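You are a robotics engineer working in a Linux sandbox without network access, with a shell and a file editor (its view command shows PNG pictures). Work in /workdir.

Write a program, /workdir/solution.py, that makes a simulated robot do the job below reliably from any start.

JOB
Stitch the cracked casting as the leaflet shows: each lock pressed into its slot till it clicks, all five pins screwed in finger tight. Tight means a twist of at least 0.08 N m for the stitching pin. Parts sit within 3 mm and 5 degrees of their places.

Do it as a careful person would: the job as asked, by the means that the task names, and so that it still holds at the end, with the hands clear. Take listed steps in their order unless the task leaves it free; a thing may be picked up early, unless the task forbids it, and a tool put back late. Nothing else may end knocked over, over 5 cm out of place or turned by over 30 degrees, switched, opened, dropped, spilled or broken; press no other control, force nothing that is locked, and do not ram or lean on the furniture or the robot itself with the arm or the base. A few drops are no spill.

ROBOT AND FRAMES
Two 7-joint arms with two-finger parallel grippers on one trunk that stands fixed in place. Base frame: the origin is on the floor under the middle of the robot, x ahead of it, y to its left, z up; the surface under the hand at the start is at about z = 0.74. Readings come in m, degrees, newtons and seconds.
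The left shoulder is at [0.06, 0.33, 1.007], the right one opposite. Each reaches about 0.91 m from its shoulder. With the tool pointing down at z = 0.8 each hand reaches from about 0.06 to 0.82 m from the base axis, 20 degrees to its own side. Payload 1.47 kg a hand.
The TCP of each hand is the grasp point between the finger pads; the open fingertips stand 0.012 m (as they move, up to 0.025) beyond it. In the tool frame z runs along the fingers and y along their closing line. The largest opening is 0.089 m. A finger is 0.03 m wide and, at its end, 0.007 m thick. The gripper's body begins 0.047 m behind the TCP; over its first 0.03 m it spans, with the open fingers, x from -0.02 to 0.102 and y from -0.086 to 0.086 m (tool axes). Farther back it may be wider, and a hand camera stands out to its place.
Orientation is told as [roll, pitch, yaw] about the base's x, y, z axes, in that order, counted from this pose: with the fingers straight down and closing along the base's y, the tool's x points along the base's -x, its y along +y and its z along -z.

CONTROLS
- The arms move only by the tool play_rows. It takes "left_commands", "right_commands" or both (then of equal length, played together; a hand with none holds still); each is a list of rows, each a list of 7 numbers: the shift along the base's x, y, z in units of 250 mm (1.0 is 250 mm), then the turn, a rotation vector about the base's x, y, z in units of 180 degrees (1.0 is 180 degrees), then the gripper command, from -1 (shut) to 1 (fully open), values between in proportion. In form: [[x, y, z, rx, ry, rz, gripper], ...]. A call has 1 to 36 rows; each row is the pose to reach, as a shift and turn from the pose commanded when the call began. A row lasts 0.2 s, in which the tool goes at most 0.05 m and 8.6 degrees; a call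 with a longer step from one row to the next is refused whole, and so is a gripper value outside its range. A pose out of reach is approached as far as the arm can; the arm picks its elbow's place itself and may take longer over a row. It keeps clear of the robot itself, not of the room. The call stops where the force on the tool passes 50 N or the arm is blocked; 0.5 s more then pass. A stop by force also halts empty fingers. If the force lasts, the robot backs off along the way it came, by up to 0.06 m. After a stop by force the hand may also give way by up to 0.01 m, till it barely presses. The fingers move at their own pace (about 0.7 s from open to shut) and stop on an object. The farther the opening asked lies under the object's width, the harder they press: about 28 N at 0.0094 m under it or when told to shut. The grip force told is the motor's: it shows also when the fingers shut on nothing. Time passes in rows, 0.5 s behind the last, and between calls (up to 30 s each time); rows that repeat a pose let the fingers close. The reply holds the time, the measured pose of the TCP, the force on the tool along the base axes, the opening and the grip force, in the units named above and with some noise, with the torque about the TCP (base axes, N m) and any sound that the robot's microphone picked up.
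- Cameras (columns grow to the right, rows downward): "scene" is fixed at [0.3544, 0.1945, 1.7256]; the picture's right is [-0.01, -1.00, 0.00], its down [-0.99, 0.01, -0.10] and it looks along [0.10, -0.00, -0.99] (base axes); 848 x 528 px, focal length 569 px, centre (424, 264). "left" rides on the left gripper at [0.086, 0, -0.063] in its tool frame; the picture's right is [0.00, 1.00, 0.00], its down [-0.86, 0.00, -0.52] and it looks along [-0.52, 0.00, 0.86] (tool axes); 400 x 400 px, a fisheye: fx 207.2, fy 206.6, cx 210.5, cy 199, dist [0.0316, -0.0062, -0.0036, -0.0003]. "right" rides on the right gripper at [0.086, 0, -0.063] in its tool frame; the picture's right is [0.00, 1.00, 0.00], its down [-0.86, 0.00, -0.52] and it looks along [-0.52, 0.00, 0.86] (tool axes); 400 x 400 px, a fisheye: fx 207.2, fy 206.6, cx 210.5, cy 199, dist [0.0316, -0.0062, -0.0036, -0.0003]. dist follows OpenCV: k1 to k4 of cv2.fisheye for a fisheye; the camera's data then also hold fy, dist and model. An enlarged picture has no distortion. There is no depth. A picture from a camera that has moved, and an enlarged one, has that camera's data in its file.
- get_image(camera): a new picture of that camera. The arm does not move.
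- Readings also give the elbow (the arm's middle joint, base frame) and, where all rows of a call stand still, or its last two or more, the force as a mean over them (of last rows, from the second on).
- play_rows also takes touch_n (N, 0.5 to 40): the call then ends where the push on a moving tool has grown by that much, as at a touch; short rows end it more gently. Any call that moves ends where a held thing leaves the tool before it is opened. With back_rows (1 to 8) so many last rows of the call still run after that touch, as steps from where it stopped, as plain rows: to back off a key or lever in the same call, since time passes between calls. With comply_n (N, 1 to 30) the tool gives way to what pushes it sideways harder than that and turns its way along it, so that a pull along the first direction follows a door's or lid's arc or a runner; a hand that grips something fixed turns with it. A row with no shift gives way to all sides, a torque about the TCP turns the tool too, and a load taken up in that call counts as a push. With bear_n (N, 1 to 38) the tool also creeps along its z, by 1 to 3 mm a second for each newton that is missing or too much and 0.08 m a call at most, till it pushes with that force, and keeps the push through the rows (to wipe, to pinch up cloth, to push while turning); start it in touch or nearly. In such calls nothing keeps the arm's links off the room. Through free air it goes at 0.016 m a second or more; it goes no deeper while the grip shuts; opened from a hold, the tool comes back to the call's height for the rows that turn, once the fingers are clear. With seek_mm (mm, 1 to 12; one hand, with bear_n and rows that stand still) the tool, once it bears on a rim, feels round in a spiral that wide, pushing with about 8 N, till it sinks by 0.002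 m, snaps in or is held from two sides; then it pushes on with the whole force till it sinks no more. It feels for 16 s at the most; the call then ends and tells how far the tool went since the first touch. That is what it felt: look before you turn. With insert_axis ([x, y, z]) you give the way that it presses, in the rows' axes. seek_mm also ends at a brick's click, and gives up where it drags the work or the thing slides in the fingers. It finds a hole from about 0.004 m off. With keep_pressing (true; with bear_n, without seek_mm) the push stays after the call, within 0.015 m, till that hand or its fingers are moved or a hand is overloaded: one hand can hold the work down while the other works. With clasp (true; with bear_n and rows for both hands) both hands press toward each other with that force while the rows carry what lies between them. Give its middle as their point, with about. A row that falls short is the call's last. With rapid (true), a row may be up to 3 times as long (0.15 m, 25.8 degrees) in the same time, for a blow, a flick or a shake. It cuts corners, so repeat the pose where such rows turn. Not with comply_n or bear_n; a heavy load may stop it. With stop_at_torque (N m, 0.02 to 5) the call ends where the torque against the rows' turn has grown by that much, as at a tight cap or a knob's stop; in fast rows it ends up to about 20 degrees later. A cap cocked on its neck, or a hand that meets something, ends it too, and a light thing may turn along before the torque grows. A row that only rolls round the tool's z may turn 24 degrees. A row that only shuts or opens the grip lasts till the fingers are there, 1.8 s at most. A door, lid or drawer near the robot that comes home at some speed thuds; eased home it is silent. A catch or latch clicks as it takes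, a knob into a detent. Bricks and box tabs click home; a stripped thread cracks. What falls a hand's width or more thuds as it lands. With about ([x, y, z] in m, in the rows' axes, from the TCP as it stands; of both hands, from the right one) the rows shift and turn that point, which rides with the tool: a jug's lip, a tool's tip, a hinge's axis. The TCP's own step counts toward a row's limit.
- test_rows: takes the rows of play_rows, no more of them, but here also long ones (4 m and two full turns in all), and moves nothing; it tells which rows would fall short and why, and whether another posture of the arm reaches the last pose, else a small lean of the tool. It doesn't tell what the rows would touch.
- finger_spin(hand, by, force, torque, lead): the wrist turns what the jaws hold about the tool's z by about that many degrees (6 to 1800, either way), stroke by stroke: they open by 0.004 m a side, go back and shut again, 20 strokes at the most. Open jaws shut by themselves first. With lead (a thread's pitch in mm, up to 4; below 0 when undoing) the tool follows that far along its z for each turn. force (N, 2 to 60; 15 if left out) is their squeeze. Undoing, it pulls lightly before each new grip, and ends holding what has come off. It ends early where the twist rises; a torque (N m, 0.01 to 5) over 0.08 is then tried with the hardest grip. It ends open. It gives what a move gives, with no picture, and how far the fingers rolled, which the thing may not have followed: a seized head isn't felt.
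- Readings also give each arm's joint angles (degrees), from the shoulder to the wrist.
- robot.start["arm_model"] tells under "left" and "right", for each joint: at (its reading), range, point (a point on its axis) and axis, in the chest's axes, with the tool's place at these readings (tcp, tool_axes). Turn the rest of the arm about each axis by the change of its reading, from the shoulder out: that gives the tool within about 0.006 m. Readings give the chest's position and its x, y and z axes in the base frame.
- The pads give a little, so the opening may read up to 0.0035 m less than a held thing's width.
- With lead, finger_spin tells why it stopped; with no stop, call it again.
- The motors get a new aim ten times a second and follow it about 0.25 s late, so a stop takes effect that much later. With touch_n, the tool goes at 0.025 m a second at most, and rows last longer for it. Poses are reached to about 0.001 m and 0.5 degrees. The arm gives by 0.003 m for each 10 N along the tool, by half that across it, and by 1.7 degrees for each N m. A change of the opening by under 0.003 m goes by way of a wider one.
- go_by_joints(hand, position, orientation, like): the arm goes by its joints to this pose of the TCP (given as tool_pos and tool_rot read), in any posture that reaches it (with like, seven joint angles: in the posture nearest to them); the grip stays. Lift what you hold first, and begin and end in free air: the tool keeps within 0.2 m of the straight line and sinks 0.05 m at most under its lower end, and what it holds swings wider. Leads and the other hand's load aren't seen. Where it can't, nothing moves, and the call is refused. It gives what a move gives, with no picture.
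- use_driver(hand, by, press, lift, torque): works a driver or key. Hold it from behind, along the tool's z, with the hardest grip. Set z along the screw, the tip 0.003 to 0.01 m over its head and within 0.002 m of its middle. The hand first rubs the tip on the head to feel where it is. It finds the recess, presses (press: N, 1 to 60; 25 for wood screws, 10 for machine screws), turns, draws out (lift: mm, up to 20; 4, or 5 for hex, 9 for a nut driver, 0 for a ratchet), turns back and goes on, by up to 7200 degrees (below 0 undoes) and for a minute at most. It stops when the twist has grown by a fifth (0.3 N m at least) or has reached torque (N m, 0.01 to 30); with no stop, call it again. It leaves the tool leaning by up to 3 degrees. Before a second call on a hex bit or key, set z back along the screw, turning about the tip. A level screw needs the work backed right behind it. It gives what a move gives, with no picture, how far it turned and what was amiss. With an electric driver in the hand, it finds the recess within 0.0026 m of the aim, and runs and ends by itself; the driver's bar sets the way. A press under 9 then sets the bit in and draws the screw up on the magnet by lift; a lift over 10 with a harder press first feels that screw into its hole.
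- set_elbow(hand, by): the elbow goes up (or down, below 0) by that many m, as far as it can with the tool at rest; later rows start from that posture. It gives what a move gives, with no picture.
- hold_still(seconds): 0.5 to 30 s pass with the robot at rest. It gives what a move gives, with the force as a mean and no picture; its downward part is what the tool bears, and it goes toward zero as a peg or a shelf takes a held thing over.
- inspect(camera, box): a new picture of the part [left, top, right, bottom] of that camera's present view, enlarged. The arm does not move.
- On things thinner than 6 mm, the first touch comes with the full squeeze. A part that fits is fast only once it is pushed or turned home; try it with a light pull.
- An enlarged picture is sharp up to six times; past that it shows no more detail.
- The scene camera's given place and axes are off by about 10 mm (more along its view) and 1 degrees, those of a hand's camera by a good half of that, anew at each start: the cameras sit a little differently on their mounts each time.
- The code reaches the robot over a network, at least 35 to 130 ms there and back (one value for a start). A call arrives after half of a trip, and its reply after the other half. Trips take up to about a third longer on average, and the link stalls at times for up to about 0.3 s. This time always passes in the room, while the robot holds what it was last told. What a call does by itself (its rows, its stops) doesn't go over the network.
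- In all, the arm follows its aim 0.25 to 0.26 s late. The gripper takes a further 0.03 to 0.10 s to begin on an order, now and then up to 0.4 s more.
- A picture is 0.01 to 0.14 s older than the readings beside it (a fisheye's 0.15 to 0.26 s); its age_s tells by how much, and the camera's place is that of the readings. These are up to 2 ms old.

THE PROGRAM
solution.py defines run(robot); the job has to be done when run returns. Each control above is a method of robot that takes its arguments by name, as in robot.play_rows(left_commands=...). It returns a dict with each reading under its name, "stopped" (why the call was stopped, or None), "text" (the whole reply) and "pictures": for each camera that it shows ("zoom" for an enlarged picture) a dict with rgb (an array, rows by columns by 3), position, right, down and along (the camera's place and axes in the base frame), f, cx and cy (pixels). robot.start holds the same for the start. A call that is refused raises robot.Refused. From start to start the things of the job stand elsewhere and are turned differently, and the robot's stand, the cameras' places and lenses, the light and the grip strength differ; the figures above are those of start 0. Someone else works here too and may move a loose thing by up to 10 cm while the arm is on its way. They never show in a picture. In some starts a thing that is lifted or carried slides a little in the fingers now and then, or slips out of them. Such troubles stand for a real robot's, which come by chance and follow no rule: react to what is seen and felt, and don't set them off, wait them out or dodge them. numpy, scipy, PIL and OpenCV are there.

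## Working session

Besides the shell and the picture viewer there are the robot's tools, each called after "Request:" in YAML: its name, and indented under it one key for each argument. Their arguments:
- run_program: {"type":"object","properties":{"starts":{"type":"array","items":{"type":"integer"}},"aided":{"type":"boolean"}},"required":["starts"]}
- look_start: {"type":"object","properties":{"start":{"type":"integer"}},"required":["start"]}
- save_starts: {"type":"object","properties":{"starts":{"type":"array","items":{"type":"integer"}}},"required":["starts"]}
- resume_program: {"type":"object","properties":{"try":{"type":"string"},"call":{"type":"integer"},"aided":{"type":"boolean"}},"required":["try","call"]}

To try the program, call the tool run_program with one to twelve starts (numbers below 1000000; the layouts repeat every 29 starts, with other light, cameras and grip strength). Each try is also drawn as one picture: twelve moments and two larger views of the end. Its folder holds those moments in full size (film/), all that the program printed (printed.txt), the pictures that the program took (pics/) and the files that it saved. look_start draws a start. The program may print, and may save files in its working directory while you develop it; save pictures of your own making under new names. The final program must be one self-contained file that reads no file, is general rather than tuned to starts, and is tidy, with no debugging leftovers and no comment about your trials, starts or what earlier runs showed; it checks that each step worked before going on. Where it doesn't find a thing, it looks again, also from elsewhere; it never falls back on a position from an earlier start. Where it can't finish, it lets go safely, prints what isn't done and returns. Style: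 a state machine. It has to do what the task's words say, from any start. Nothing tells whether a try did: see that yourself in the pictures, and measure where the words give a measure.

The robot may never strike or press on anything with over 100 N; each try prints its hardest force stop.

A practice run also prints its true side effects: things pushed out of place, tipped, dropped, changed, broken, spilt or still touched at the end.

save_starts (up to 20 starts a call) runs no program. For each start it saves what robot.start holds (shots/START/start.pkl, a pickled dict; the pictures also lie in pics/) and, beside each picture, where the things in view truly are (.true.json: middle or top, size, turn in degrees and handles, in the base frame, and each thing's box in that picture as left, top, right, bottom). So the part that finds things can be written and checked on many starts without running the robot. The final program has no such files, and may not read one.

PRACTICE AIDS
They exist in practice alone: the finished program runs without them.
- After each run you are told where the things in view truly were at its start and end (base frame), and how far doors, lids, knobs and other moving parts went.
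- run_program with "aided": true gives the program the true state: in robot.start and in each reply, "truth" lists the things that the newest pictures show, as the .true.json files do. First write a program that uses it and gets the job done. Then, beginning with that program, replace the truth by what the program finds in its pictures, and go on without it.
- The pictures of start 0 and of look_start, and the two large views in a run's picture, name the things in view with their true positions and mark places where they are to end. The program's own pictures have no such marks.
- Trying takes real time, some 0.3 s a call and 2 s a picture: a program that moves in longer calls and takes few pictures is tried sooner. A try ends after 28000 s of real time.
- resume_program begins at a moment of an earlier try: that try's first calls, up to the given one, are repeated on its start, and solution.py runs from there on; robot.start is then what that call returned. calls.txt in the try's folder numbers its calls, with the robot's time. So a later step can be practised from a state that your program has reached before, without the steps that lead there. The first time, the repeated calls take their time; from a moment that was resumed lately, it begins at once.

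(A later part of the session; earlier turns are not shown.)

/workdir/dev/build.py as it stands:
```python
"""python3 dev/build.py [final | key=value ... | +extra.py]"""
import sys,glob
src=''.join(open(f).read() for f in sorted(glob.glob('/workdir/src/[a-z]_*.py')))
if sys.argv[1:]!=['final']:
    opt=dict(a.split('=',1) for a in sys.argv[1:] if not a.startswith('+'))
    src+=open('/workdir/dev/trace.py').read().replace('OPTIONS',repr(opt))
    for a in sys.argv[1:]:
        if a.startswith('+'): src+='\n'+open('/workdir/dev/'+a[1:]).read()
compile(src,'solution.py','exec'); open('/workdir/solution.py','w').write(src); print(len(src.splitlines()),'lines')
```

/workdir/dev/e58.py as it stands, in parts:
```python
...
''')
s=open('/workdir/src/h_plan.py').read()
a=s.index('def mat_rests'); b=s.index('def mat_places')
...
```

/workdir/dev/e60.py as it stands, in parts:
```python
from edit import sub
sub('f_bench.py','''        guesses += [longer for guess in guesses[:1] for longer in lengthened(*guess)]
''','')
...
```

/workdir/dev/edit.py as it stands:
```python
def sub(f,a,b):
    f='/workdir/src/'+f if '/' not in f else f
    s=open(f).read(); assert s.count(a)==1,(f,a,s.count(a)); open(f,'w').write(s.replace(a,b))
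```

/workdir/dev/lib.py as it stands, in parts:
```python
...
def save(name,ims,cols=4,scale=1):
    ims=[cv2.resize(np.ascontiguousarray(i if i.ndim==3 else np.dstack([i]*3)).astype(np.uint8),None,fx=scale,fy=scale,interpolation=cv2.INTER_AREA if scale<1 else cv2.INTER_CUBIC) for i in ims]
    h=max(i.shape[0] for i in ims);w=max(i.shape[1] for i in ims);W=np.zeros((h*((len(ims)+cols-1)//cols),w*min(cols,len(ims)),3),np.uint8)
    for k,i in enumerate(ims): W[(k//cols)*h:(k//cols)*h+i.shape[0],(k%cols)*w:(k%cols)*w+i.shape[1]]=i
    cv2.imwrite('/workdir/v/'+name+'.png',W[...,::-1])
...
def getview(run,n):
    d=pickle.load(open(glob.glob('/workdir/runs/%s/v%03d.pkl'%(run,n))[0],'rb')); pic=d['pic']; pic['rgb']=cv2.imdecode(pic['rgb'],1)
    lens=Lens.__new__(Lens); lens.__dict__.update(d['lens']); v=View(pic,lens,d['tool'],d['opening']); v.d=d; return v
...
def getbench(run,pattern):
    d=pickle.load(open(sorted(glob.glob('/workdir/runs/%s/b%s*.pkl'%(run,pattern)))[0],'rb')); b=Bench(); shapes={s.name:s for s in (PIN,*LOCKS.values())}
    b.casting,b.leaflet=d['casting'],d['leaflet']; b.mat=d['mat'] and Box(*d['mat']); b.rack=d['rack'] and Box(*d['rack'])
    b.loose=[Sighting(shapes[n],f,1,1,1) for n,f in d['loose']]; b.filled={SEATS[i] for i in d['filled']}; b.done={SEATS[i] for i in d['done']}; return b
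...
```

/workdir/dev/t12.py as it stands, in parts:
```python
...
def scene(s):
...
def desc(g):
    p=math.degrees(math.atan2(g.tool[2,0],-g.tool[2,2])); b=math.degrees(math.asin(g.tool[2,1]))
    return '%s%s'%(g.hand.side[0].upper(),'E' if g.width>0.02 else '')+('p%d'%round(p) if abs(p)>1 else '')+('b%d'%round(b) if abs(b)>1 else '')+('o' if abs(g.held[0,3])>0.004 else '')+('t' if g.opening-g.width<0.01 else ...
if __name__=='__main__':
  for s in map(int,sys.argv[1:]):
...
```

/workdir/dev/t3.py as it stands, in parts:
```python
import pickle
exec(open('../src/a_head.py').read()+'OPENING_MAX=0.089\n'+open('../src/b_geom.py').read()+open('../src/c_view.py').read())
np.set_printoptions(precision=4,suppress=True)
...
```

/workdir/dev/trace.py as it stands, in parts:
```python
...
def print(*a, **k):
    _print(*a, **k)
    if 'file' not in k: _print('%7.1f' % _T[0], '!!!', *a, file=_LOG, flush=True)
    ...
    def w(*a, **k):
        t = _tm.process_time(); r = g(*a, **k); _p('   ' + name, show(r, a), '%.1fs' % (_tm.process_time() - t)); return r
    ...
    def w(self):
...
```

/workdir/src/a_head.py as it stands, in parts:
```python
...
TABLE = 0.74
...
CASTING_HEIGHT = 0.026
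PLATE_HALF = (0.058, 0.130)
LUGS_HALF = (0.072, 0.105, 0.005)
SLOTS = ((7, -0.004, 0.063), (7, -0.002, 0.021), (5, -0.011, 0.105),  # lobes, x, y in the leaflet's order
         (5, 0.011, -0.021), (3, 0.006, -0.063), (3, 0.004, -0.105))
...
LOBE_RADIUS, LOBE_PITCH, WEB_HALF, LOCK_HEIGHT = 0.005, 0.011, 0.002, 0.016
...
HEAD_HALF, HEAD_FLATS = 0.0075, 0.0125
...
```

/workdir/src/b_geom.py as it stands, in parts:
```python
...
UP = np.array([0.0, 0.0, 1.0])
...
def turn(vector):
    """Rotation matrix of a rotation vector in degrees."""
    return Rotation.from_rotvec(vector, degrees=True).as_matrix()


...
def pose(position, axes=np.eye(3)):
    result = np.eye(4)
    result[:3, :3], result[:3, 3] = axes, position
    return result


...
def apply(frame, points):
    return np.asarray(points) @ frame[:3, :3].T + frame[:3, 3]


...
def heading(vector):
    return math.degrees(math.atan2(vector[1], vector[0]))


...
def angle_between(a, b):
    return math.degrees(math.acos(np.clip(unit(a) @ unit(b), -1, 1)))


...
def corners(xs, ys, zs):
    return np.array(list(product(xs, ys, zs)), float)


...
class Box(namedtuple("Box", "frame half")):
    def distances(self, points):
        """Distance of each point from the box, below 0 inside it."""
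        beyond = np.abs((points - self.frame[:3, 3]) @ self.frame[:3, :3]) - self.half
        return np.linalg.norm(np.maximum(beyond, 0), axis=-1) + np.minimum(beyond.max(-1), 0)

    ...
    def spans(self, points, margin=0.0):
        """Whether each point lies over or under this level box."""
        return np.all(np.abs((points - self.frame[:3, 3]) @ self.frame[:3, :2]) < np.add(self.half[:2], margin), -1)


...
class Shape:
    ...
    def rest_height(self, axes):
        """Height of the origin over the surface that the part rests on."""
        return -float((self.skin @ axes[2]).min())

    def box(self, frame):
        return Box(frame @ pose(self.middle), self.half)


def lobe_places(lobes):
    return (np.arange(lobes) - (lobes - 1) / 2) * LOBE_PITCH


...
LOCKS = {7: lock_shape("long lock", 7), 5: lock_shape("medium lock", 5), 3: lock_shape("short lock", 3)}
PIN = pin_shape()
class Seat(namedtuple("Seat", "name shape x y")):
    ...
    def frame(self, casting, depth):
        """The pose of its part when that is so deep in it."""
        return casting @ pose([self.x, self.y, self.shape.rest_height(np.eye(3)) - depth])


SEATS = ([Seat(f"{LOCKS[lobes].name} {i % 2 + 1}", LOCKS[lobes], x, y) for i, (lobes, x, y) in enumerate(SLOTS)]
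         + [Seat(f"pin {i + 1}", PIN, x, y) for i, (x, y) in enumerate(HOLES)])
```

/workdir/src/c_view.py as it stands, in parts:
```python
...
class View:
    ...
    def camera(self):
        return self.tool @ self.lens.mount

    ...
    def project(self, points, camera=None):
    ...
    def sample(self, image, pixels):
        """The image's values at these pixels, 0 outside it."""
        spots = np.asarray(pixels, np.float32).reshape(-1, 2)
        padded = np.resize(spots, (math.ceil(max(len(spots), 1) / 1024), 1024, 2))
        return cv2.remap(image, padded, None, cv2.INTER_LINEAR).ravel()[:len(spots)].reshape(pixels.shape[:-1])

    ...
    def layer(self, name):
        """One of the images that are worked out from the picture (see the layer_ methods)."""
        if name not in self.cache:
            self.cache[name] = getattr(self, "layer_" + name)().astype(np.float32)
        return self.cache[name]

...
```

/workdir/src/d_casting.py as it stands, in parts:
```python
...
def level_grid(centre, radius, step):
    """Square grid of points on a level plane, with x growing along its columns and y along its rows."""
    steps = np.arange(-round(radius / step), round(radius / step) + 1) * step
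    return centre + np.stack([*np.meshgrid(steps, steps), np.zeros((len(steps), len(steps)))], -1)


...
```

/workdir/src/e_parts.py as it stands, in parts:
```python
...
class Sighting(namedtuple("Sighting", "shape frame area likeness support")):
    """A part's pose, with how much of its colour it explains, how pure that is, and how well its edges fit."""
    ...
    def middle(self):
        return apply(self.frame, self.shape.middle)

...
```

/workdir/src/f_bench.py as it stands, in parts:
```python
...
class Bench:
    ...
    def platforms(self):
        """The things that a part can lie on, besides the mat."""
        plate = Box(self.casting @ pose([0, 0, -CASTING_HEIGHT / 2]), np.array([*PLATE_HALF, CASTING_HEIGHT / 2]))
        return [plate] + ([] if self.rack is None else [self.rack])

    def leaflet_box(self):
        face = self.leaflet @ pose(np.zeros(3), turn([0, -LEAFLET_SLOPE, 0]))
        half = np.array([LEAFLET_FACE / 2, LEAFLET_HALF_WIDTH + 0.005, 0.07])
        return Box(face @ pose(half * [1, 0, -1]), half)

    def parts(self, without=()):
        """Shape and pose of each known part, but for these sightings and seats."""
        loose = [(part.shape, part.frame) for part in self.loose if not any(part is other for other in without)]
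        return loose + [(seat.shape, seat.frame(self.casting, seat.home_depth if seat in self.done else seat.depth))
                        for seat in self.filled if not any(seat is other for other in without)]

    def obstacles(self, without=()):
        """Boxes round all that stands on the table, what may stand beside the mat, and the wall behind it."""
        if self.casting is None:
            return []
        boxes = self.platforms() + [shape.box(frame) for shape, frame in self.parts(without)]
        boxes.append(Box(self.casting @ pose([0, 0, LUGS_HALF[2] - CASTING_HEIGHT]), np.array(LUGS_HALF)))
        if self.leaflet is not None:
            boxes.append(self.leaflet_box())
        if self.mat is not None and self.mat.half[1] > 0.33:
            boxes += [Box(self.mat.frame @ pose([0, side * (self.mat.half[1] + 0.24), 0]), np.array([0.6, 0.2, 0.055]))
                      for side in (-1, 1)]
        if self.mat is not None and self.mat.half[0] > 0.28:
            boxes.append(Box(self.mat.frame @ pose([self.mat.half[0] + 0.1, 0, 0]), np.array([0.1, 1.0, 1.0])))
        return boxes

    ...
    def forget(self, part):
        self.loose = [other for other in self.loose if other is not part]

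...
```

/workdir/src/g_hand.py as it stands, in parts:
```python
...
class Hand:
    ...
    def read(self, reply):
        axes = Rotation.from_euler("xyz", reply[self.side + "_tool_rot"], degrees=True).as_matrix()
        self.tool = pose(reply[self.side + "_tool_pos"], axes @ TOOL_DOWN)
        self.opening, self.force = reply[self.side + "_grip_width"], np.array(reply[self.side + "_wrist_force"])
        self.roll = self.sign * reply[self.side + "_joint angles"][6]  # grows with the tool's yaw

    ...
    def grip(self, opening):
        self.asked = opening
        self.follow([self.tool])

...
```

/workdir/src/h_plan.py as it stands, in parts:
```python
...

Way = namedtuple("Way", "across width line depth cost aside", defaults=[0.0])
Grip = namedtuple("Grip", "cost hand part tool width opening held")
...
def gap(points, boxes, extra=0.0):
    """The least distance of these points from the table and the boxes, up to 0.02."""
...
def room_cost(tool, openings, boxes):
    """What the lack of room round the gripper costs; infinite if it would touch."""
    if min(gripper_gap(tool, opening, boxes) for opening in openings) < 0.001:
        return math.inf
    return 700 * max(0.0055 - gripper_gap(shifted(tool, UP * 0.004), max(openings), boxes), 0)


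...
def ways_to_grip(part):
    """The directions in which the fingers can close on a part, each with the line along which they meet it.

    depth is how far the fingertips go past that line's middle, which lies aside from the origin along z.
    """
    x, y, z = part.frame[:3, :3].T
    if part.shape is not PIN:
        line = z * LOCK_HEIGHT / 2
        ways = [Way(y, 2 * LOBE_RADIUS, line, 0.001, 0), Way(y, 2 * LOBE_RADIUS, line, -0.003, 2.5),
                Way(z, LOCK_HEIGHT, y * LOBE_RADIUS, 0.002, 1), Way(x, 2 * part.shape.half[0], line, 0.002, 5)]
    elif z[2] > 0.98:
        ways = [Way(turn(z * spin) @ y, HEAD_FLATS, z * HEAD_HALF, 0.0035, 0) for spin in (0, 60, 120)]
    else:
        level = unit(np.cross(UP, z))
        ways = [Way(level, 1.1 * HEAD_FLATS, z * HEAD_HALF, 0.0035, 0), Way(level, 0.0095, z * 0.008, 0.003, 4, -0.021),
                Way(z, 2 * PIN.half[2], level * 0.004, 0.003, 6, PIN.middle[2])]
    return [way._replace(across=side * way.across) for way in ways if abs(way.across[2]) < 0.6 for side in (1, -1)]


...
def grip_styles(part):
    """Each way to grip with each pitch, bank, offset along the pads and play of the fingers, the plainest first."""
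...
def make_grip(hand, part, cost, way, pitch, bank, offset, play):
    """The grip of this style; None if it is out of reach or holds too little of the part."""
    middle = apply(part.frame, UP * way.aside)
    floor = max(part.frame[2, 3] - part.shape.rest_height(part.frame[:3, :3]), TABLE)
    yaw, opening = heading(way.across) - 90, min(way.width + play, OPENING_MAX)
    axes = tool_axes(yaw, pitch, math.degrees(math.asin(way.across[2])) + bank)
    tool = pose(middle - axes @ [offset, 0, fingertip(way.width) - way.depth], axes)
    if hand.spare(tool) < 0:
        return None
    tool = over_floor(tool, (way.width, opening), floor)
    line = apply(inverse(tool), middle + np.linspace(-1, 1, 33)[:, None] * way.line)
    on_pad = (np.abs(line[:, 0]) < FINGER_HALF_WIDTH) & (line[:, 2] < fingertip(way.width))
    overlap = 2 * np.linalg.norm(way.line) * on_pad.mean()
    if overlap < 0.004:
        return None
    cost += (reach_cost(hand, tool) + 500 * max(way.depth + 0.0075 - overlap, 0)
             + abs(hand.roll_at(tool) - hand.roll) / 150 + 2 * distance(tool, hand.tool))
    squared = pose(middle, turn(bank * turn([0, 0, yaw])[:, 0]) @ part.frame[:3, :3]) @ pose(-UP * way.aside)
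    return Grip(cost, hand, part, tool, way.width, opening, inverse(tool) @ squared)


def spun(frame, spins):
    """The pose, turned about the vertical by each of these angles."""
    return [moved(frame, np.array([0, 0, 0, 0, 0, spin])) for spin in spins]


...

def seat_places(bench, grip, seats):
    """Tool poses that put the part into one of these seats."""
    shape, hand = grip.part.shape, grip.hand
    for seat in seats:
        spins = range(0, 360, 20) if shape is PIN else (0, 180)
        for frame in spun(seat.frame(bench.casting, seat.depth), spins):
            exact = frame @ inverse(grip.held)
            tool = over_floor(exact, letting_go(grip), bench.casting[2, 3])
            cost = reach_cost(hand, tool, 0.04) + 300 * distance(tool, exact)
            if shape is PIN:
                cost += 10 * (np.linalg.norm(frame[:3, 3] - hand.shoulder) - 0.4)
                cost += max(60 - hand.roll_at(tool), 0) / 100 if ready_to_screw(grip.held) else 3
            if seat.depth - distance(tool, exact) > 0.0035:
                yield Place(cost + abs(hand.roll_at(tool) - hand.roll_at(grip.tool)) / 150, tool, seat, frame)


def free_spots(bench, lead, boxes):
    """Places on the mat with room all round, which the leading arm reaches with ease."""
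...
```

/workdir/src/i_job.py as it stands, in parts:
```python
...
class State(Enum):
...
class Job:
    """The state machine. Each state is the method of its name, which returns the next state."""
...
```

```bash
cd /workdir/dev && cat > t37.py <<'E'
"""is there any grip on parts that have come to rest in awkward places?  python3 t37.py seed count"""
from t12 import *
def any_grip(B,H,part):
    boxes=B.obstacles([part])
    for style in grip_styles(part):
        for h in H:
            g=make_grip(h,part,*style)
            if g is not None and g.cost<math.inf and room_cost(g.tool,(g.width,g.opening),boxes)<math.inf: return g
order=[LOCKS[7],LOCKS[5],LOCKS[3],PIN]
def staged(s,shape,rng):
    B,H=scene(s); before=order[:order.index(shape)]
    B.filled={q for q in SEATS if q.shape in before}; B.loose=[p for p in B.loose if p.shape not in before]
    same=[q for q in SEATS if q.shape is shape]; k=int(rng.integers(len(same)))
    B.filled|=set(same[:k]); B.done=set(B.filled)
    for _ in range(k+1): B.forget([p for p in B.loose if p.shape is shape][0])
    return B,H
def true_boxes(B):
    boxes=B.platforms()+[sh.box(f) for sh,f in B.parts()]+[B.leaflet_box()]
    return boxes+[Box(B.casting@pose([0,y,0.005-CASTING_HEIGHT]),np.array([0.072,0.015,0.005])) for y in (-0.09,0.09)]
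def drop(B,shape,rng,where):
    boxes=true_boxes(B)
    for _ in range(4000):
        xy=B.casting[:2,3]+[rng.uniform(-.16,.16),rng.uniform(-.33,.3)]
        axes=turn([0,0,rng.uniform(0,360)])@turn([90 if shape is PIN else rng.choice([90,-90,90,-90,180,0]),0,0])
        on=B.platforms()[0].spans(np.r_[xy,0],-0.006)
        if on!=(where=='top'): continue
        f=pose([*xy,(0.766 if on else TABLE)+shape.rest_height(axes)],axes)
        P=apply(f,shape.skin)+UP*0.0015
        d=np.array([b.distances(P).min() for b in boxes])
        if d.min()<0.0003 or any(shape.box(f).distances(apply(g,sh.skin)).min()<0 for sh,g in B.parts()): continue
        if where=='top' or d.min()<(0.003 if where=='touch' else 0.02): return f,int(d.argmin())-len(boxes) if d.argmin()>1 else int(d.argmin())
    return None,None
if __name__=='__main__':
    B,H=scene(17); B.filled=set(SEATS[:5]); B.done=set(B.filled); B.loose=[p for p in B.loose if p.shape is PIN]
    for roll in (90,-90):
        part=Sighting(LOCKS[3],pose([0.508,0.267,0.745],turn([0,0,-3])@turn([roll,0,0])),1,1,1); g=any_grip(B,H,part); print('start 75:',g and desc(g))
    rng=np.random.default_rng(int(sys.argv[1])); C=Counter()
    for trial in range(int(sys.argv[2])):
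        s=int(rng.integers(29)); shape=order[trial%4]; where=['touch','near','top'][trial//4%3]
        B,H=staged(s,shape,rng); f,k=drop(B,shape,rng,where)
        if f is None: continue
        part=Sighting(shape,f,1,1,1); g=any_grip(B,H,part); C[where,'pin' if shape is PIN else 'lock',g is not None]+=1
        if g is None: print(trial,s,shape.name,where,'by',k,(1000*(f[:3,3]-B.casting[:3,3])).round(),'long axis %.0f'%heading(f[:3,2 if shape is PIN else 0]),'up %.0f'%f[2,2],'filled',len(B.filled),flush=True)
    print(sorted(C.items()))
E
(timeout 550 python3 t37.py 1 120 > /tmp/a1.txt & timeout 550 python3 t37.py 2 120 > /tmp/a2.txt; wait); cat /tmp/a1.txt /tmp/a2.txt
```

```text
start 75: None
start 75: None
17 9 medium lock near by -9 [-79.  21. -21.] long axis -83 up 0 filled 3
51 19 pin touch by 0 [-69.  32. -20.] long axis 68 up 0 filled 7
77 4 medium lock near by -7 [ 100. -143.  -21.] long axis 161 up 0 filled 3
86 5 short lock touch by 0 [ 32. 147. -21.] long axis -147 up 0 filled 4
[(('near', 'lock', False), 2), (('near', 'lock', True), 28), (('near', 'pin', True), 10), (('top', 'lock', True), 30), (('top', 'pin', True), 10), (('touch', 'lock', False), 1), (('touch', 'lock', True), 29), (('touch', 'pin', False), 1), (('touch', 'pin', True), 9)]
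start 75: None
start 75: None
2 14 short lock touch by 0 [ 71.  18. -18.] long axis -132 up -1 filled 4
4 27 long lock near by 0 [-90. -44. -21.] long axis 53 up 0 filled 0
6 3 short lock near by -3 [136.  50. -21.] long axis 27 up 0 filled 5
15 11 pin touch by 0 [-74.  25. -20.] long axis 108 up 0 filled 8
21 25 medium lock top by 0 [-51.  54.   5.] long axis 120 up 0 filled 2
26 22 short lock touch by -10 [137. -23. -21.] long axis 49 up 0 filled 5
38 19 short lock touch by -9 [ 122. -105.  -21.] long axis -171 up 0 filled 4
39 25 pin touch by 1 [ -62. -287.  -20.] long axis -167 up 0 filled 9
49 27 medium lock touch by 0 [ -56. -143.  -18.] long axis 18 up 1 filled 2
62 25 short lock touch by 0 [ 31. 144. -18.] long axis 37 up -1 filled 4
96 2 long lock touch by 0 [ -17. -151.  -18.] long axis 155 up -1 filled 0
110 17 short lock touch by 1 [  11. -178.  -21.] long axis 151 up 0 filled 4
111 23 pin touch by 0 [-71. -11. -20.] long axis 52 up 0 filled 9
[(('near', 'lock', False), 2), (('near', 'lock', True), 28), (('near', 'pin', True), 10), (('top', 'lock', False), 1), (('top', 'lock', True), 29), (('top', 'pin', True), 10), (('touch', 'lock', False), 7), (('touch', 'lock', True), 23), (('touch', 'pin', False), 3), (('touch', 'pin', True), 7)]
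```

```bash
cd /workdir/dev && cat > t38.py <<'E'
from lib import *
run='020_start81'; b=getbench(run,'*choose'); ims=[]
for n in range(1,16):
    v=getview(run,n)
    if v.dist is not None and v.lens.calibrated:
        L=[corners((-.072,.072),(y-.015,y+.015),[-0.016]) for y in(-.09,.09)]
        P=level_grid(b.casting[:3,3]+[0,0,-0.016],0.15,0.0005)
        im=np.dstack([v.sample(np.float32(v.picture['rgb'][...,i]),v.project(P)) for i in range(3)]).astype(np.uint8).copy()
        for c in L:
            q=(apply(b.casting,c)-P[0,0])[:,:2]/0.0005; cv2.polylines(im,[q[[0,1,3,2]].round().astype(np.int32)],True,(0,255,0),1)
        ims.append(im)
print(len(ims)); save('a',ims[:2],2,1)
E
python3 t38.py
```

```text
1
```

View /workdir/v/a.png

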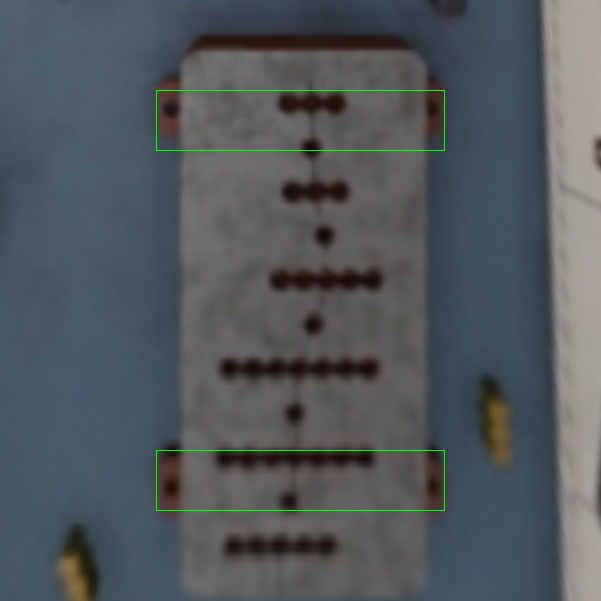

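```bash
cd /workdir/dev && cat > t38.py <<'E'
from lib import *
ims=[]
for run in ('020_start81','020_start58','020_start67','020_start70'):
  b=getbench(run,'*choose')
  for f in sorted(glob.glob('/workdir/runs/%s/v*.pkl'%run)):
    v=getview(run,int(f[-7:-4]))
    if v.dist is None and v.lens.calibrated:
      for x,y in product((-1,1),(-1,1)):
        c=apply(b.casting,[x*0.066,y*0.092,-0.018]); u=v.project(c); H,W=v.picture['rgb'].shape[:2]
        if 70<u[0]<W-70 and 70<u[1]<H-70 and v.sample(v.layer('clear'),u[None])[0]>0.9:
            P=level_grid(c,0.03,0.0002)
            im=np.dstack([v.sample(np.float32(v.picture['rgb'][...,i]),v.project(P)) for i in range(3)]).astype(np.uint8).copy()
            q=(apply(b.casting,corners((-.072,.072),(y*.075,y*.105),[-0.018]))-P[0,0])[:,:2]/0.0002; cv2.polylines(im,[q[[0,1,3,2]].round().astype(np.int32)],True,(0,255,0),1)
            cv2.putText(im,'%d %d lean %.0f'%(x,y,angle_between(v.camera[:3,3]-c,UP)),(3,14),0,0.5,(255,255,0),1)
            ims.append((angle_between(v.camera[:3,3]-c,UP),im))
ims.sort(key=lambda i:i[0]); print(len(ims)); save('a',[i[1] for i in ims[:12]],4,1)
E
python3 t38.py
```

```text
22
```

View /workdir/v/a.png

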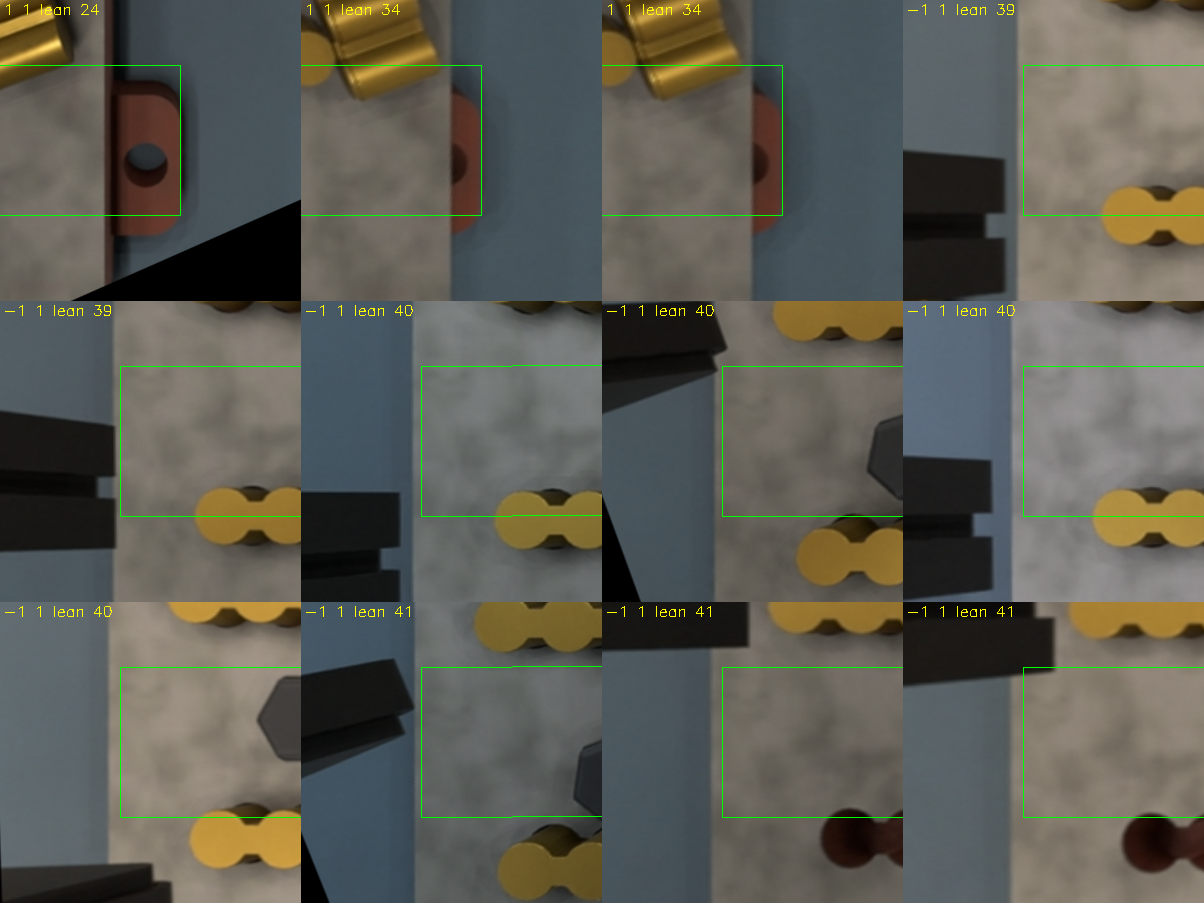

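```bash
cd /workdir && cp -r src /tmp/src_021 && cd dev && python3 - <<'E'
from edit import sub
sub('a_head.py',"LUGS_HALF = (0.072, 0.105, 0.005)\n","LUGS_Y, LUGS_HALF = 0.095, (0.072, 0.015, 0.0045)  # each pair of lugs as one block\n")
sub('f_bench.py',"        boxes.append(Box(self.casting @ pose([0, 0, LUGS_HALF[2] - CASTING_HEIGHT]), np.array(LUGS_HALF)))\n",
"        boxes += [Box(self.casting @ pose([0, y, LUGS_HALF[2] - CASTING_HEIGHT]), np.array(LUGS_HALF))\n                  for y in (-LUGS_Y, LUGS_Y)]\n")
sub('h_plan.py','defaults=[0.0])','defaults=[np.zeros(3)])')
sub('h_plan.py',"which lies aside from the origin along z.","which lies aside from the origin (in the part's axes).")
sub('h_plan.py',"""                Way(z, LOCK_HEIGHT, y * LOBE_RADIUS, 0.002, 1), Way(x, 2 * part.shape.half[0], line, 0.002, 5)]
""","""                Way(z, LOCK_HEIGHT, y * LOBE_RADIUS, 0.002, 1), Way(x, 2 * part.shape.half[0], line, 0.002, 5)]
        ways += [way._replace(cost=way.cost + 7, aside=np.array([end, 0, 0]))
                 for way in ways[:3] for end in lobe_places(len(part.shape.pieces) - 1)[[0, -1]]]
""")
sub('h_plan.py',"""        ways = [Way(level, 1.1 * HEAD_FLATS, z * HEAD_HALF, 0.0035, 0), Way(level, 0.0095, z * 0.008, 0.003, 4, -0.021),
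                Way(z, 2 * PIN.half[2], level * 0.004, 0.003, 6, PIN.middle[2])]
""","""        ways = [Way(level, 1.1 * HEAD_FLATS, z * HEAD_HALF, 0.0035, 0),
                Way(level, 0.0095, z * 0.008, 0.003, 4, -0.021 * UP),
                Way(z, 2 * PIN.half[2], level * 0.004, 0.003, 6, PIN.middle)]
""")
sub('h_plan.py',"apply(part.frame, UP * way.aside)","apply(part.frame, way.aside)")
sub('h_plan.py',"pose(-UP * way.aside)","pose(-way.aside)")
s=open('t37.py').read().replace("pose([0,y,0.005-CASTING_HEIGHT]),np.array([0.072,0.015,0.005])) for y in (-0.09,0.09)","pose([0,y,0.004-CASTING_HEIGHT]),np.array([0.072,0.014,0.004])) for y in (-0.095,0.095)"); open('t37.py','w').write(s)
E
(timeout 560 python3 t37.py 1 150 > /tmp/a1.txt & timeout 560 python3 t37.py 2 150 > /tmp/a2.txt; wait); cat /tmp/a1.txt /tmp/a2.txt
```

```text
start 75: Lo
start 75: Lo
38 16 short lock touch by -2 [  68. -127.  -21.] long axis 80 up 0 filled 4
50 24 short lock touch by 0 [-73. -43. -21.] long axis 71 up 0 filled 5
51 14 pin touch by 0 [ 77. -53. -20.] long axis -65 up 0 filled 8
61 6 medium lock touch by 1 [  99. -173.  -21.] long axis 31 up 0 filled 3
72 8 long lock touch by 0 [  23. -142.  -21.] long axis 6 up 0 filled 1
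86 25 short lock touch by -3 [ 146. -106.  -21.] long axis 71 up 0 filled 5
111 2 pin touch by 0 [ 76.  44. -20.] long axis -67 up 0 filled 10
114 17 short lock near by 1 [ -58. -168.  -21.] long axis -91 up 0 filled 4
135 4 pin touch by -3 [151. 137. -20.] long axis -100 up 0 filled 6
[(('near', 'lock', False), 1), (('near', 'lock', True), 37), (('near', 'pin', True), 12), (('top', 'lock', True), 36), (('top', 'pin', True), 12), (('touch', 'lock', False), 5), (('touch', 'lock', True), 34), (('touch', 'pin', False), 3), (('touch', 'pin', True), 10)]
start 75: Lo
start 75: Lo
6 3 short lock near by -3 [136.  50. -21.] long axis 27 up 0 filled 5
15 11 pin touch by 0 [-74.  25. -20.] long axis 108 up 0 filled 8
26 22 short lock touch by -10 [137. -23. -21.] long axis 49 up 0 filled 5
38 19 short lock touch by -9 [ 122. -105.  -21.] long axis -171 up 0 filled 4
39 25 pin touch by 1 [ -62. -287.  -20.] long axis -167 up 0 filled 9
99 3 pin touch by -3 [130.  38. -20.] long axis -154 up 0 filled 8
111 25 pin touch by 0 [-15. 147. -20.] long axis 23 up 0 filled 10
[(('near', 'lock', False), 1), (('near', 'lock', True), 37), (('near', 'pin', True), 12), (('top', 'lock', True), 36), (('top', 'pin', True), 12), (('touch', 'lock', False), 2), (('touch', 'lock', True), 37), (('touch', 'pin', False), 4), (('touch', 'pin', True), 9)]
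```

```bash
cd /workdir/dev && python3 - <<'E'
from edit import sub
sub('h_plan.py',"""                Way(z, 2 * PIN.half[2], level * 0.004, 0.003, 6, PIN.middle)]
""","""                Way(z, 2 * PIN.half[2], level * 0.004, 0.003, 6, PIN.middle)]
    skin = apply(part.frame, part.shape.skin)
    for way, skew in product([way for way in ways if way.width > 0.03], (-26, -13, 13, 26)):  # end to end, but askew
        across = turn(UP * skew) @ way.across
        ways.append(way._replace(across=across, width=np.ptp(skin @ across), cost=way.cost + 8 + abs(skew) / 5))
""")
E
(timeout 570 python3 t37.py 1 150 > /tmp/a1.txt & timeout 570 python3 t37.py 2 150 > /tmp/a2.txt; wait); cat /tmp/a1.txt /tmp/a2.txt
```

```text
start 75: Lo
start 75: Lo
50 24 short lock touch by 0 [-73. -43. -21.] long axis 71 up 0 filled 5
72 8 long lock touch by 0 [  23. -142.  -21.] long axis 6 up 0 filled 1
111 2 pin touch by 0 [ 76.  44. -20.] long axis -67 up 0 filled 10
114 17 short lock near by 1 [ -58. -168.  -21.] long axis -91 up 0 filled 4
135 4 pin touch by -3 [151. 137. -20.] long axis -100 up 0 filled 6
[(('near', 'lock', False), 1), (('near', 'lock', True), 37), (('near', 'pin', True), 12), (('top', 'lock', True), 36), (('top', 'pin', True), 12), (('touch', 'lock', False), 2), (('touch', 'lock', True), 37), (('touch', 'pin', False), 2), (('touch', 'pin', True), 11)]
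start 75: Lo
start 75: Lo
6 3 short lock near by -3 [136.  50. -21.] long axis 27 up 0 filled 5
99 3 pin touch by -3 [130.  38. -20.] long axis -154 up 0 filled 8
[(('near', 'lock', False), 1), (('near', 'lock', True), 37), (('near', 'pin', True), 12), (('top', 'lock', True), 36), (('top', 'pin', True), 12), (('touch', 'lock', True), 39), (('touch', 'pin', False), 1), (('touch', 'pin', True), 12)]
```

```bash
cd /workdir/dev && python3 - <<'E'
from edit import sub
sub('h_plan.py',"""def seat_places(bench, grip, seats):
    \"\"\"Tool poses that put the part into one of these seats.\"\"\"
    shape, hand = grip.part.shape, grip.hand
    for seat in seats:
""","""def seat_places(bench, grip, seats):
    \"\"\"Tool poses that put the part into one of these seats; none for a lock that is held askew.\"\"\"
    shape, hand = grip.part.shape, grip.hand
    for seat in seats if shape is PIN or np.abs(grip.held[1, :3]).max() > 0.99 else ():
""")
E
head -50 x1.py x2.py x3.py; ls ../dev/x*; cat brief.py
```

```text
==> x1.py <==
def run(robot):
    job=Job(robot); job.make_room(); h=job.hand; home=list(robot.start['left_joint angles'])
    def J(tag):
        r=h.call('hold_still',seconds=0.5); print(tag,'t',r['t'],r['left_tool_pos'],r['left_tool_rot'],'J',r['left_joint angles'],'elbow',r['left_elbow'],'roll_at %.0f'%h.roll_at(h.tool))
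    def go(p,yaw,pitch,tag):
        g=pose(p,tool_axes(yaw,pitch))
        try: job.travel(g)
        except Trouble as e: print(tag,e)
        J(tag)
    def gj(p,yaw,pitch,tag):
        g=pose(p,tool_axes(yaw,pitch)); like=[-10,0,0,100,0,80,h.roll_at(pose(p,tool_axes(yaw)))]
        try:
            r=h.call('go_by_joints',hand='left',position=list(p),orientation=[0,pitch,yaw],like=like); print(tag,[l for l in r['text'].split('\n') if not l.startswith(('left_','right_','chest'))])
        except Trouble as e: print(tag,e)
        J(tag)
    for k in range(3):
        go([0.49,-0.1,0.93],-90,10,'over')
        go([0.48,-0.027,0.83],170,55,'pitched')
        go([0.48,0.048,0.93],90,10,'back')
        gj([[0.48,0.048,0.93],[0.42,0.2,1.0],[0.40,0.33,1.05]][k],[90,180,180][k],0,'joints')
    go([0.5,0.33,0.84],-135,55,'p2')
    go([0.515,0.25,0.93],-90,10,'back')
    gj([0.42,0.25,1.0],180,0,'joints')
    go([0.77,-0.1,0.85],168,45,'far')
    go([0.571,0.136,0.86],180,45,'seat')
    go([0.55,0.145,0.99],-90,10,'find')
    gj([0.42,0.25,1.0],180,0,'joints')
    gj([0.42,0.1,0.98],170,55,'joints pitched')
    go([0.48,-0.027,0.83],170,55,'pitched')
    gj([0.42,0.25,1.0],180,0,'joints')

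==> x2.py <==
def run(robot):
    r=robot.hold_still(seconds=0.5); r['pictures']={k:robot.get_image(camera=k)['pictures'][k] for k in ('left','right')}; robot.start.update(r)
    d=_BENCH
    job=Job(robot); b=job.bench; shapes={s.name:s for s in (PIN,*LOCKS.values())}
    b.casting,b.leaflet=d['casting'],d['leaflet']; b.mat=Box(*d['mat']); b.rack=d['rack'] and Box(*d['rack'])
    b.loose=[Sighting(shapes[n],f,1,1,1) for n,f in d['loose']]; b.filled={SEATS[i] for i in d['filled']}; b.done={SEATS[i] for i in d['done']}
    for h,l in zip(job.hands,d['lenses']): h.lens.__dict__.update(l)
    job.casting_seen=True; job.tries['search']=1; job.hand=job.hands[d['hand']=='right']
    job.make_room=lambda: job.resume()
    job.run()

==> x3.py <==
_rwu=right_way_up; _FLAG=[None]
def right_way_up(lock,view):
    r=_rwu(lock,view)
    return r._replace(frame=overturned(r.frame)) if lock.shape is _FLAG[0] else r
_pull=Job.pull
def _xpull(self):
    _FLAG[0]=None; return _pull(self)
Job.pull=_xpull
def run(robot):
    global _K
    y=robot.start['truth'][0]['centre'][0] if robot.start.get('truth') else 0
    _K=int(round(y*1000))%3; _FLAG[0]=LOCKS[(7,5,3)[_K]]; print('flip',_FLAG[0].name)
    Job(robot).run()
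../dev/x1.py
../dev/x2.py
../dev/x3.py
../dev/xlib.py
../dev/xlib2.py
"""python3 dev/brief.py RUNGLOB : one line for each part's handling, and all troubles"""
import sys,glob,re
for f in sorted(glob.glob('/workdir/runs/%s/log.txt'%sys.argv[1])):
    print('#####',f.split('/')[-2]); line=''; L=open(f).read().split('\n')
    for l in L:
        m=re.match(r'\s*([\d.]+) == (\w+) (\w+) call (\d+)',l)
        if m:
            t,st,h,c=m.groups()
            if st=='CHOOSE': print(line); line='%4.0f c%s %s'%(float(t),c,h[0])
            elif st not in('EXAMINE','PICK','CARRY','ALIGN','INSERT','PRESS','VERIFY','SCREW'): line+=' '+st
        elif '   grip ' in l:
            m=re.search(r'grip (\w)\w+ (\w+).*?\|(\S+) (\S+) .*cost (\S+) width (\S+) open (\S+) pitch (\S+) bank (\S+)',l); g=' [%s %s%s c%s p%s b%s]'%(m[1],m[2],'' if abs(float(m[3]))+abs(float(m[4]))<3 else ' tilt'+m[3],m[5],m[8],m[9])
            line=re.sub(r' \[[^\[]*\]$','',line)+g
        elif 'locate_held' in l:
            m=re.search(r"sup (\S+)', 'moved', \[(.*?)\], \[(.*?)\]",l); line+=' held(%s|%s|%s)'%(m[1],m[2].replace(',',''),m[3].replace(',',''))
        elif 'seek_mm' in l: line+=' SEEK'
        elif 'heard' in l: line+=' '+re.search(r"heard: ([^'\"]*)",l)[1]
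        elif '!!!' in l: line+=' <<'+l.split('!!! ')[1]+'>>'
        elif 'Traceback' in l: line+=' TRACEBACK'
    print(line, 'end', L[-2][:8])
```

```bash
cd /workdir && cat > dev/x4.py <<'E'
# practice only: lays parts down awkwardly and makes the planner use the unusual grips
_ways=ways_to_grip; _plan_place=plan_place; _mat_rests=mat_rests; _JOB=[None]; _STEP=Counter(); _LAST={}
def _side(b,hand,lead,part):
    spots=sorted(free_spots(b,lead,b.obstacles([part])),key=lambda s:np.linalg.norm(s-[0.45,0.35,0.74]))[:8]
    lay=turn([90,0,0])
    return [(0,f) for s in spots for f in spun(pose(s+UP*part.shape.rest_height(lay),lay),range(0,360,30))]
def _wall(angle):
    def rests(b,hand,lead,part):
        out=[]
        for y in (-0.04,-0.02,0,0.02,0.04):
            for a in (angle,-angle,180+angle,180-angle):
                R=part.frame[:3,:3]; R=turn([0,0,a-heading(R[:,2 if part.shape is PIN else 0])])@R
                x=b.casting[0,3]-PLATE_HALF[0]-0.002-(part.shape.skin@R[0]).max()
                f=pose([x,b.casting[1,3]+y,TABLE+part.shape.rest_height(R)],R)
                if gap(apply(f,part.shape.skin)+UP*0.002,b.obstacles([part]))>0.001: out.append((0,f))
        return out
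    return rests
_END=lambda w,p: np.any(w.aside[:1]); _SKEW=lambda w,p: w.width>0.028 and np.abs(w.across@p.frame[:3,:3]).max()<0.99
_SCRIPT={0:[(None,_side),(_END,None)],1:[(_END,None)],2:[(_SKEW,None)],3:[(None,_side),(_SKEW,None)],
         4:[(None,_side),(None,_wall(0))],5:[(None,_side),(None,_wall(75))],6:[(None,_side),(_SKEW,None)],7:[(None,_side),(None,_wall(65))]}
def _now():
    k=len(_JOB[0].bench.done); s=_SCRIPT.get(k,[]); return s[_STEP[k]] if _STEP[k]<len(s) else (None,None)
def ways_to_grip(part):
    f=_now()[0]; w=_ways(part); return [x for x in w if f(x,part)] or w if f else w
def mat_rests(b,hand,lead,part):
    t=_now()[1]; return t(b,hand,lead,part) if t else _mat_rests(b,hand,lead,part)
def plan_place(b,grip,seats,rests,failed=()):
    return _plan_place(b,grip,[] if _now()[1] else seats,rests,failed)
_fetch=Job.plan_fetch; _down=Job.set_down; _choose=Job.choose
def _xfetch(self,hand,part,bound=math.inf):
    k=len(self.bench.done)
    if k in _LAST and part is not min((p for p in self.bench.loose if p.shape is part.shape),key=lambda p:np.linalg.norm(p.middle-_LAST[k])): return None
    return _fetch(self,hand,part,bound)
def _xdown(self):
    r=_down(self); k=len(self.bench.done); _STEP[k]+=1; _LAST[k]=self.lost_at; return r
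def _xchoose(self):
    k=len(self.bench.done)
    if k>=8: return State.LEAVE
    r=_choose(self)
    if r is State.SEARCH and any(_now()): print('staging step skipped',k,_STEP[k]); _STEP[k]+=1; self.tries['choose',k]=0
    return r
Job.plan_fetch=_xfetch; Job.set_down=_xdown; Job.choose=_xchoose
def run(robot):
    _JOB[0]=Job(robot); _JOB[0].run()
E
python3 dev/build.py +x4.py
```

```text
2186 lines
```

Request:
run_program:
  starts: [17,3,22]
  aided: true

```text
start 17: the program ran to its end; ended at 2296 s after 977 calls; force stops 0; side effects: none; picture: runs/022_start17/film.png
truly, at the start (base frame, m): medium stitching lock middle [0.412, 0.354, 0.748], turned 87.0 degrees; long stitching lock middle [0.746, 0.551, 0.748], turned 90.0 degrees; long stitching lock middle [0.603, 0.549, 0.748], turned -101.0 degrees; medium stitching lock middle [0.584, 0.4, 0.748], turned 13.0 degrees; short stitching lock middle [0.393, 0.5, 0.748], turned 119.0 degrees; short stitching lock middle [0.698, 0.323, 0.748], turned -103.0 degrees; stitching pin middle [0.681, -0.096, 0.759], turned 151.0 degrees; stitching pin middle [0.703, -0.005, 0.759], turned -123.0 degrees; stitching pin middle [0.494, 0.058, 0.759], turned -179.0 degrees; stitching pin middle [0.696, 0.115, 0.759], turned 116.0 degrees; stitching pin middle [0.709, -0.058, 0.759], turned 25.0 degrees; pin rack middle [0.592, -0.015, 0.749], turned -90.0 degrees; cracked casting middle [0.582, 0.22, 0.753], turned -90.0 degrees; brass wire wheel middle [0.427, -0.197, 0.747], turned -56.0 degrees; brass wire wheel middle [0.532, -0.197, 0.747], turned -39.0 degrees; red nylon wheel middle [0.427, -0.291, 0.747], turned -22.0 degrees
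truly, at the end (base frame, m): medium stitching lock middle [0.571, 0.325, 0.765], turned 90.0 degrees; long stitching lock middle [0.578, 0.283, 0.765], turned 90.0 degrees; long stitching lock middle [0.58, 0.241, 0.765], turned -90.0 degrees; medium stitching lock middle [0.593, 0.199, 0.765], turned -90.0 degrees; short stitching lock middle [0.586, 0.115, 0.765], turned 90.0 degrees; short stitching lock middle [0.588, 0.157, 0.765], turned 90.0 degrees; stitching pin middle [0.681, -0.096, 0.759], turned 151.0 degrees; stitching pin middle [0.703, -0.005, 0.759], turned -123.0 degrees; stitching pin middle [0.575, 0.304, 0.771], turned -89.0 degrees; stitching pin middle [0.578, 0.262, 0.771], turned -167.0 degrees; stitching pin middle [0.709, -0.058, 0.759], turned 25.0 degrees; brush head gearbox middle [0.5, -0.535, 0.81], turned -90.0 degrees; steel wire wheel middle [0.427, -0.385, 0.747], turned -73.0 degrees; spacer collar middle [0.397, -0.67, 0.747], turned -90.0 degrees; spacer collar middle [0.462, -0.67, 0.747], turned -21.0 degrees; red nylon wheel middle [0.427, -0.291, 0.747], turned -22.0 degrees
PICK: the fingers shut to 0 mm, not on the long lock
staging step skipped 3 0
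CARRY: there is nowhere to put the short lock
CARRY: there is nowhere to put the short lock
CARRY: there is nowhere to put the short lock
CARRY: there is nowhere to put the short lock
CARRY: the short lock has slipped out
EXAMINE: the short lock is not where it was
EXAMINE: the short lock is not where it was
EXAMINE: the short lock is not where it was
EXAMINE: the short lock is not where it was
EXAMINE: the short lock is not where it was
staging step skipped 5 0
staging step skipped 6 0
staging step skipped 7 0
Not done: pin 3, pin 4, pin 5

start 3: the program ran to its end; ended at 2139 s after 884 calls; force stops 1, the hardest at 50 N; side effects: none; picture: runs/022_start3/film.png
truly, at the start (base frame, m): medium stitching lock middle [0.525, 0.029, 0.748], turned 170.0 degrees; long stitching lock middle [0.726, 0.305, 0.748], turned -47.0 degrees; long stitching lock middle [0.466, 0.095, 0.748], turned 139.0 degrees; medium stitching lock middle [0.475, 0.275, 0.748], turned 74.0 degrees; short stitching lock middle [0.631, 0.354, 0.748], turned -1.0 degrees; short stitching lock middle [0.445, 0.39, 0.748], turned 11.0 degrees; stitching pin middle [0.792, -0.221, 0.759], turned -50.0 degrees; stitching pin middle [0.514, -0.026, 0.759], turned -59.0 degrees; stitching pin middle [0.442, -0.244, 0.759], turned 45.0 degrees; stitching pin middle [0.735, 0.128, 0.759], turned -129.0 degrees; stitching pin middle [0.554, -0.24, 0.759], turned 51.0 degrees; brass wire wheel middle [0.477, -0.347, 0.747], turned -56.0 degrees; cracked casting middle [0.632, 0.07, 0.753], turned -90.0 degrees; pin rack middle [0.642, -0.165, 0.749], turned -90.0 degrees; brass wire wheel middle [0.582, -0.347, 0.747], turned -39.0 degrees; red nylon wheel middle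 [0.477, -0.441, 0.747], turned -22.0 degrees
truly, at the end (base frame, m): medium stitching lock middle [0.643, 0.049, 0.765], turned 91.0 degrees; long stitching lock middle [0.628, 0.133, 0.765], turned -90.0 degrees; long stitching lock middle [0.63, 0.091, 0.765], turned 90.0 degrees; medium stitching lock middle [0.621, 0.175, 0.765], turned 90.0 degrees; short stitching lock middle [0.638, 0.007, 0.765], turned -91.0 degrees; short stitching lock middle [0.636, -0.035, 0.765], turned -90.0 degrees; stitching pin middle [0.792, -0.221, 0.759], turned -50.0 degrees; stitching pin middle [0.625, 0.154, 0.771], turned -49.0 degrees; stitching pin middle [0.628, 0.112, 0.771], turned 108.0 degrees; stitching pin middle [0.735, 0.128, 0.759], turned -129.0 degrees; stitching pin middle [0.554, -0.24, 0.759], turned 51.0 degrees; steel wire wheel middle [0.477, -0.535, 0.747], turned -73.0 degrees; red nylon wheel middle [0.477, -0.441, 0.747], turned -22.0 degrees; wooden caddy middle [0.417, 0.675, 0.762], turned -90.0 degrees; brass wire wheel middle [0.477, -0.347, 0.747], turned -56.0 degrees; red nylon wheel middle [0.582, -0.535, 0.747], turned -5.0 degrees
CARRY: there is nowhere to put the short lock
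CARRY: there is nowhere to put the short lock
CARRY: there is nowhere to put the short lock
CARRY: there is nowhere to put the short lock
EXAMINE: the short lock is not where it was
EXAMINE: the short lock is not where it was
EXAMINE: the short lock is not where it was
EXAMINE: the short lock is not where it was
EXAMINE: the short lock is not where it was
staging step skipped 6 0
staging step skipped 7 0
Not done: pin 3, pin 4, pin 5

start 22: the program ran to its end; ended at 1311 s after 566 calls; force stops 0; side effects: none; picture: runs/022_start22/film.png
truly, at the start (base frame, m): medium stitching lock middle [0.389, 0.078, 0.748], turned -89.0 degrees; long stitching lock middle [0.503, 0.303, 0.748], turned 75.0 degrees; long stitching lock middle [0.392, 0.382, 0.748], turned 83.0 degrees; medium stitching lock middle [0.352, 0.197, 0.748], turned 66.0 degrees; short stitching lock middle [0.6, 0.274, 0.748], turned -94.0 degrees; short stitching lock middle [0.72, 0.384, 0.748], turned -104.0 degrees; stitching pin middle [0.398, -0.134, 0.759], turned -140.0 degrees; stitching pin middle [0.632, 0.013, 0.759], turned -88.0 degrees; stitching pin middle [0.394, -0.181, 0.759], turned -67.0 degrees; stitching pin middle [0.65, 0.104, 0.759], turned -143.0 degrees; stitching pin middle [0.424, 0.024, 0.759], turned -84.0 degrees; pin rack middle [0.542, -0.115, 0.749], turned -90.0 degrees; brass wire wheel middle [0.482, -0.297, 0.747], turned -39.0 degrees; cracked casting middle [0.532, 0.12, 0.753], turned -90.0 degrees; brass wire wheel middle [0.377, -0.297, 0.747], turned -56.0 degrees; steel wire wheel middle [0.482, -0.391, 0.747], turned -90.0 degrees
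truly, at the end (base frame, m): medium stitching lock middle [0.543, 0.099, 0.765], turned -90.0 degrees; long stitching lock middle [0.53, 0.141, 0.765], turned 90.0 degrees; long stitching lock middle [0.528, 0.183, 0.765], turned 91.0 degrees; medium stitching lock middle [0.521, 0.225, 0.765], turned 90.0 degrees; short stitching lock middle [0.536, 0.015, 0.765], turned 91.0 degrees; short stitching lock middle [0.538, 0.057, 0.765], turned -90.0 degrees; stitching pin middle [0.398, -0.134, 0.759], turned -140.0 degrees; stitching pin middle [0.525, 0.204, 0.771], turned 11.0 degrees; stitching pin middle [0.394, -0.181, 0.759], turned -67.0 degrees; stitching pin middle [0.65, 0.104, 0.759], turned -143.0 degrees; stitching pin middle [0.528, 0.162, 0.771], turned -129.0 degrees; steel wire wheel middle [0.377, -0.485, 0.747], turned -73.0 degrees; red nylon wheel middle [0.377, -0.391, 0.747], turned -22.0 degrees; red nylon wheel middle [0.482, -0.485, 0.747], turned -5.0 degrees; brush head gearbox middle [0.45, -0.635, 0.81], turned -90.0 degrees; steel wire wheel middle [0.482, -0.391, 0.747], turned -90.0 degrees
CARRY: there is nowhere to put the long lock
CARRY: there is nowhere to put the long lock
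CARRY: there is nowhere to put the long lock
CARRY: there is nowhere to put the long lock
CARRY: there is nowhere to put the medium lock
CARRY: there is nowhere to put the medium lock
CARRY: there is nowhere to put the medium lock
CARRY: there is nowhere to put the medium lock
EXAMINE: the short lock here is not to be taken now
staging step skipped 4 0
staging step skipped 5 0
staging step skipped 6 0
staging step skipped 7 0
Not done: pin 3, pin 4, pin 5
```

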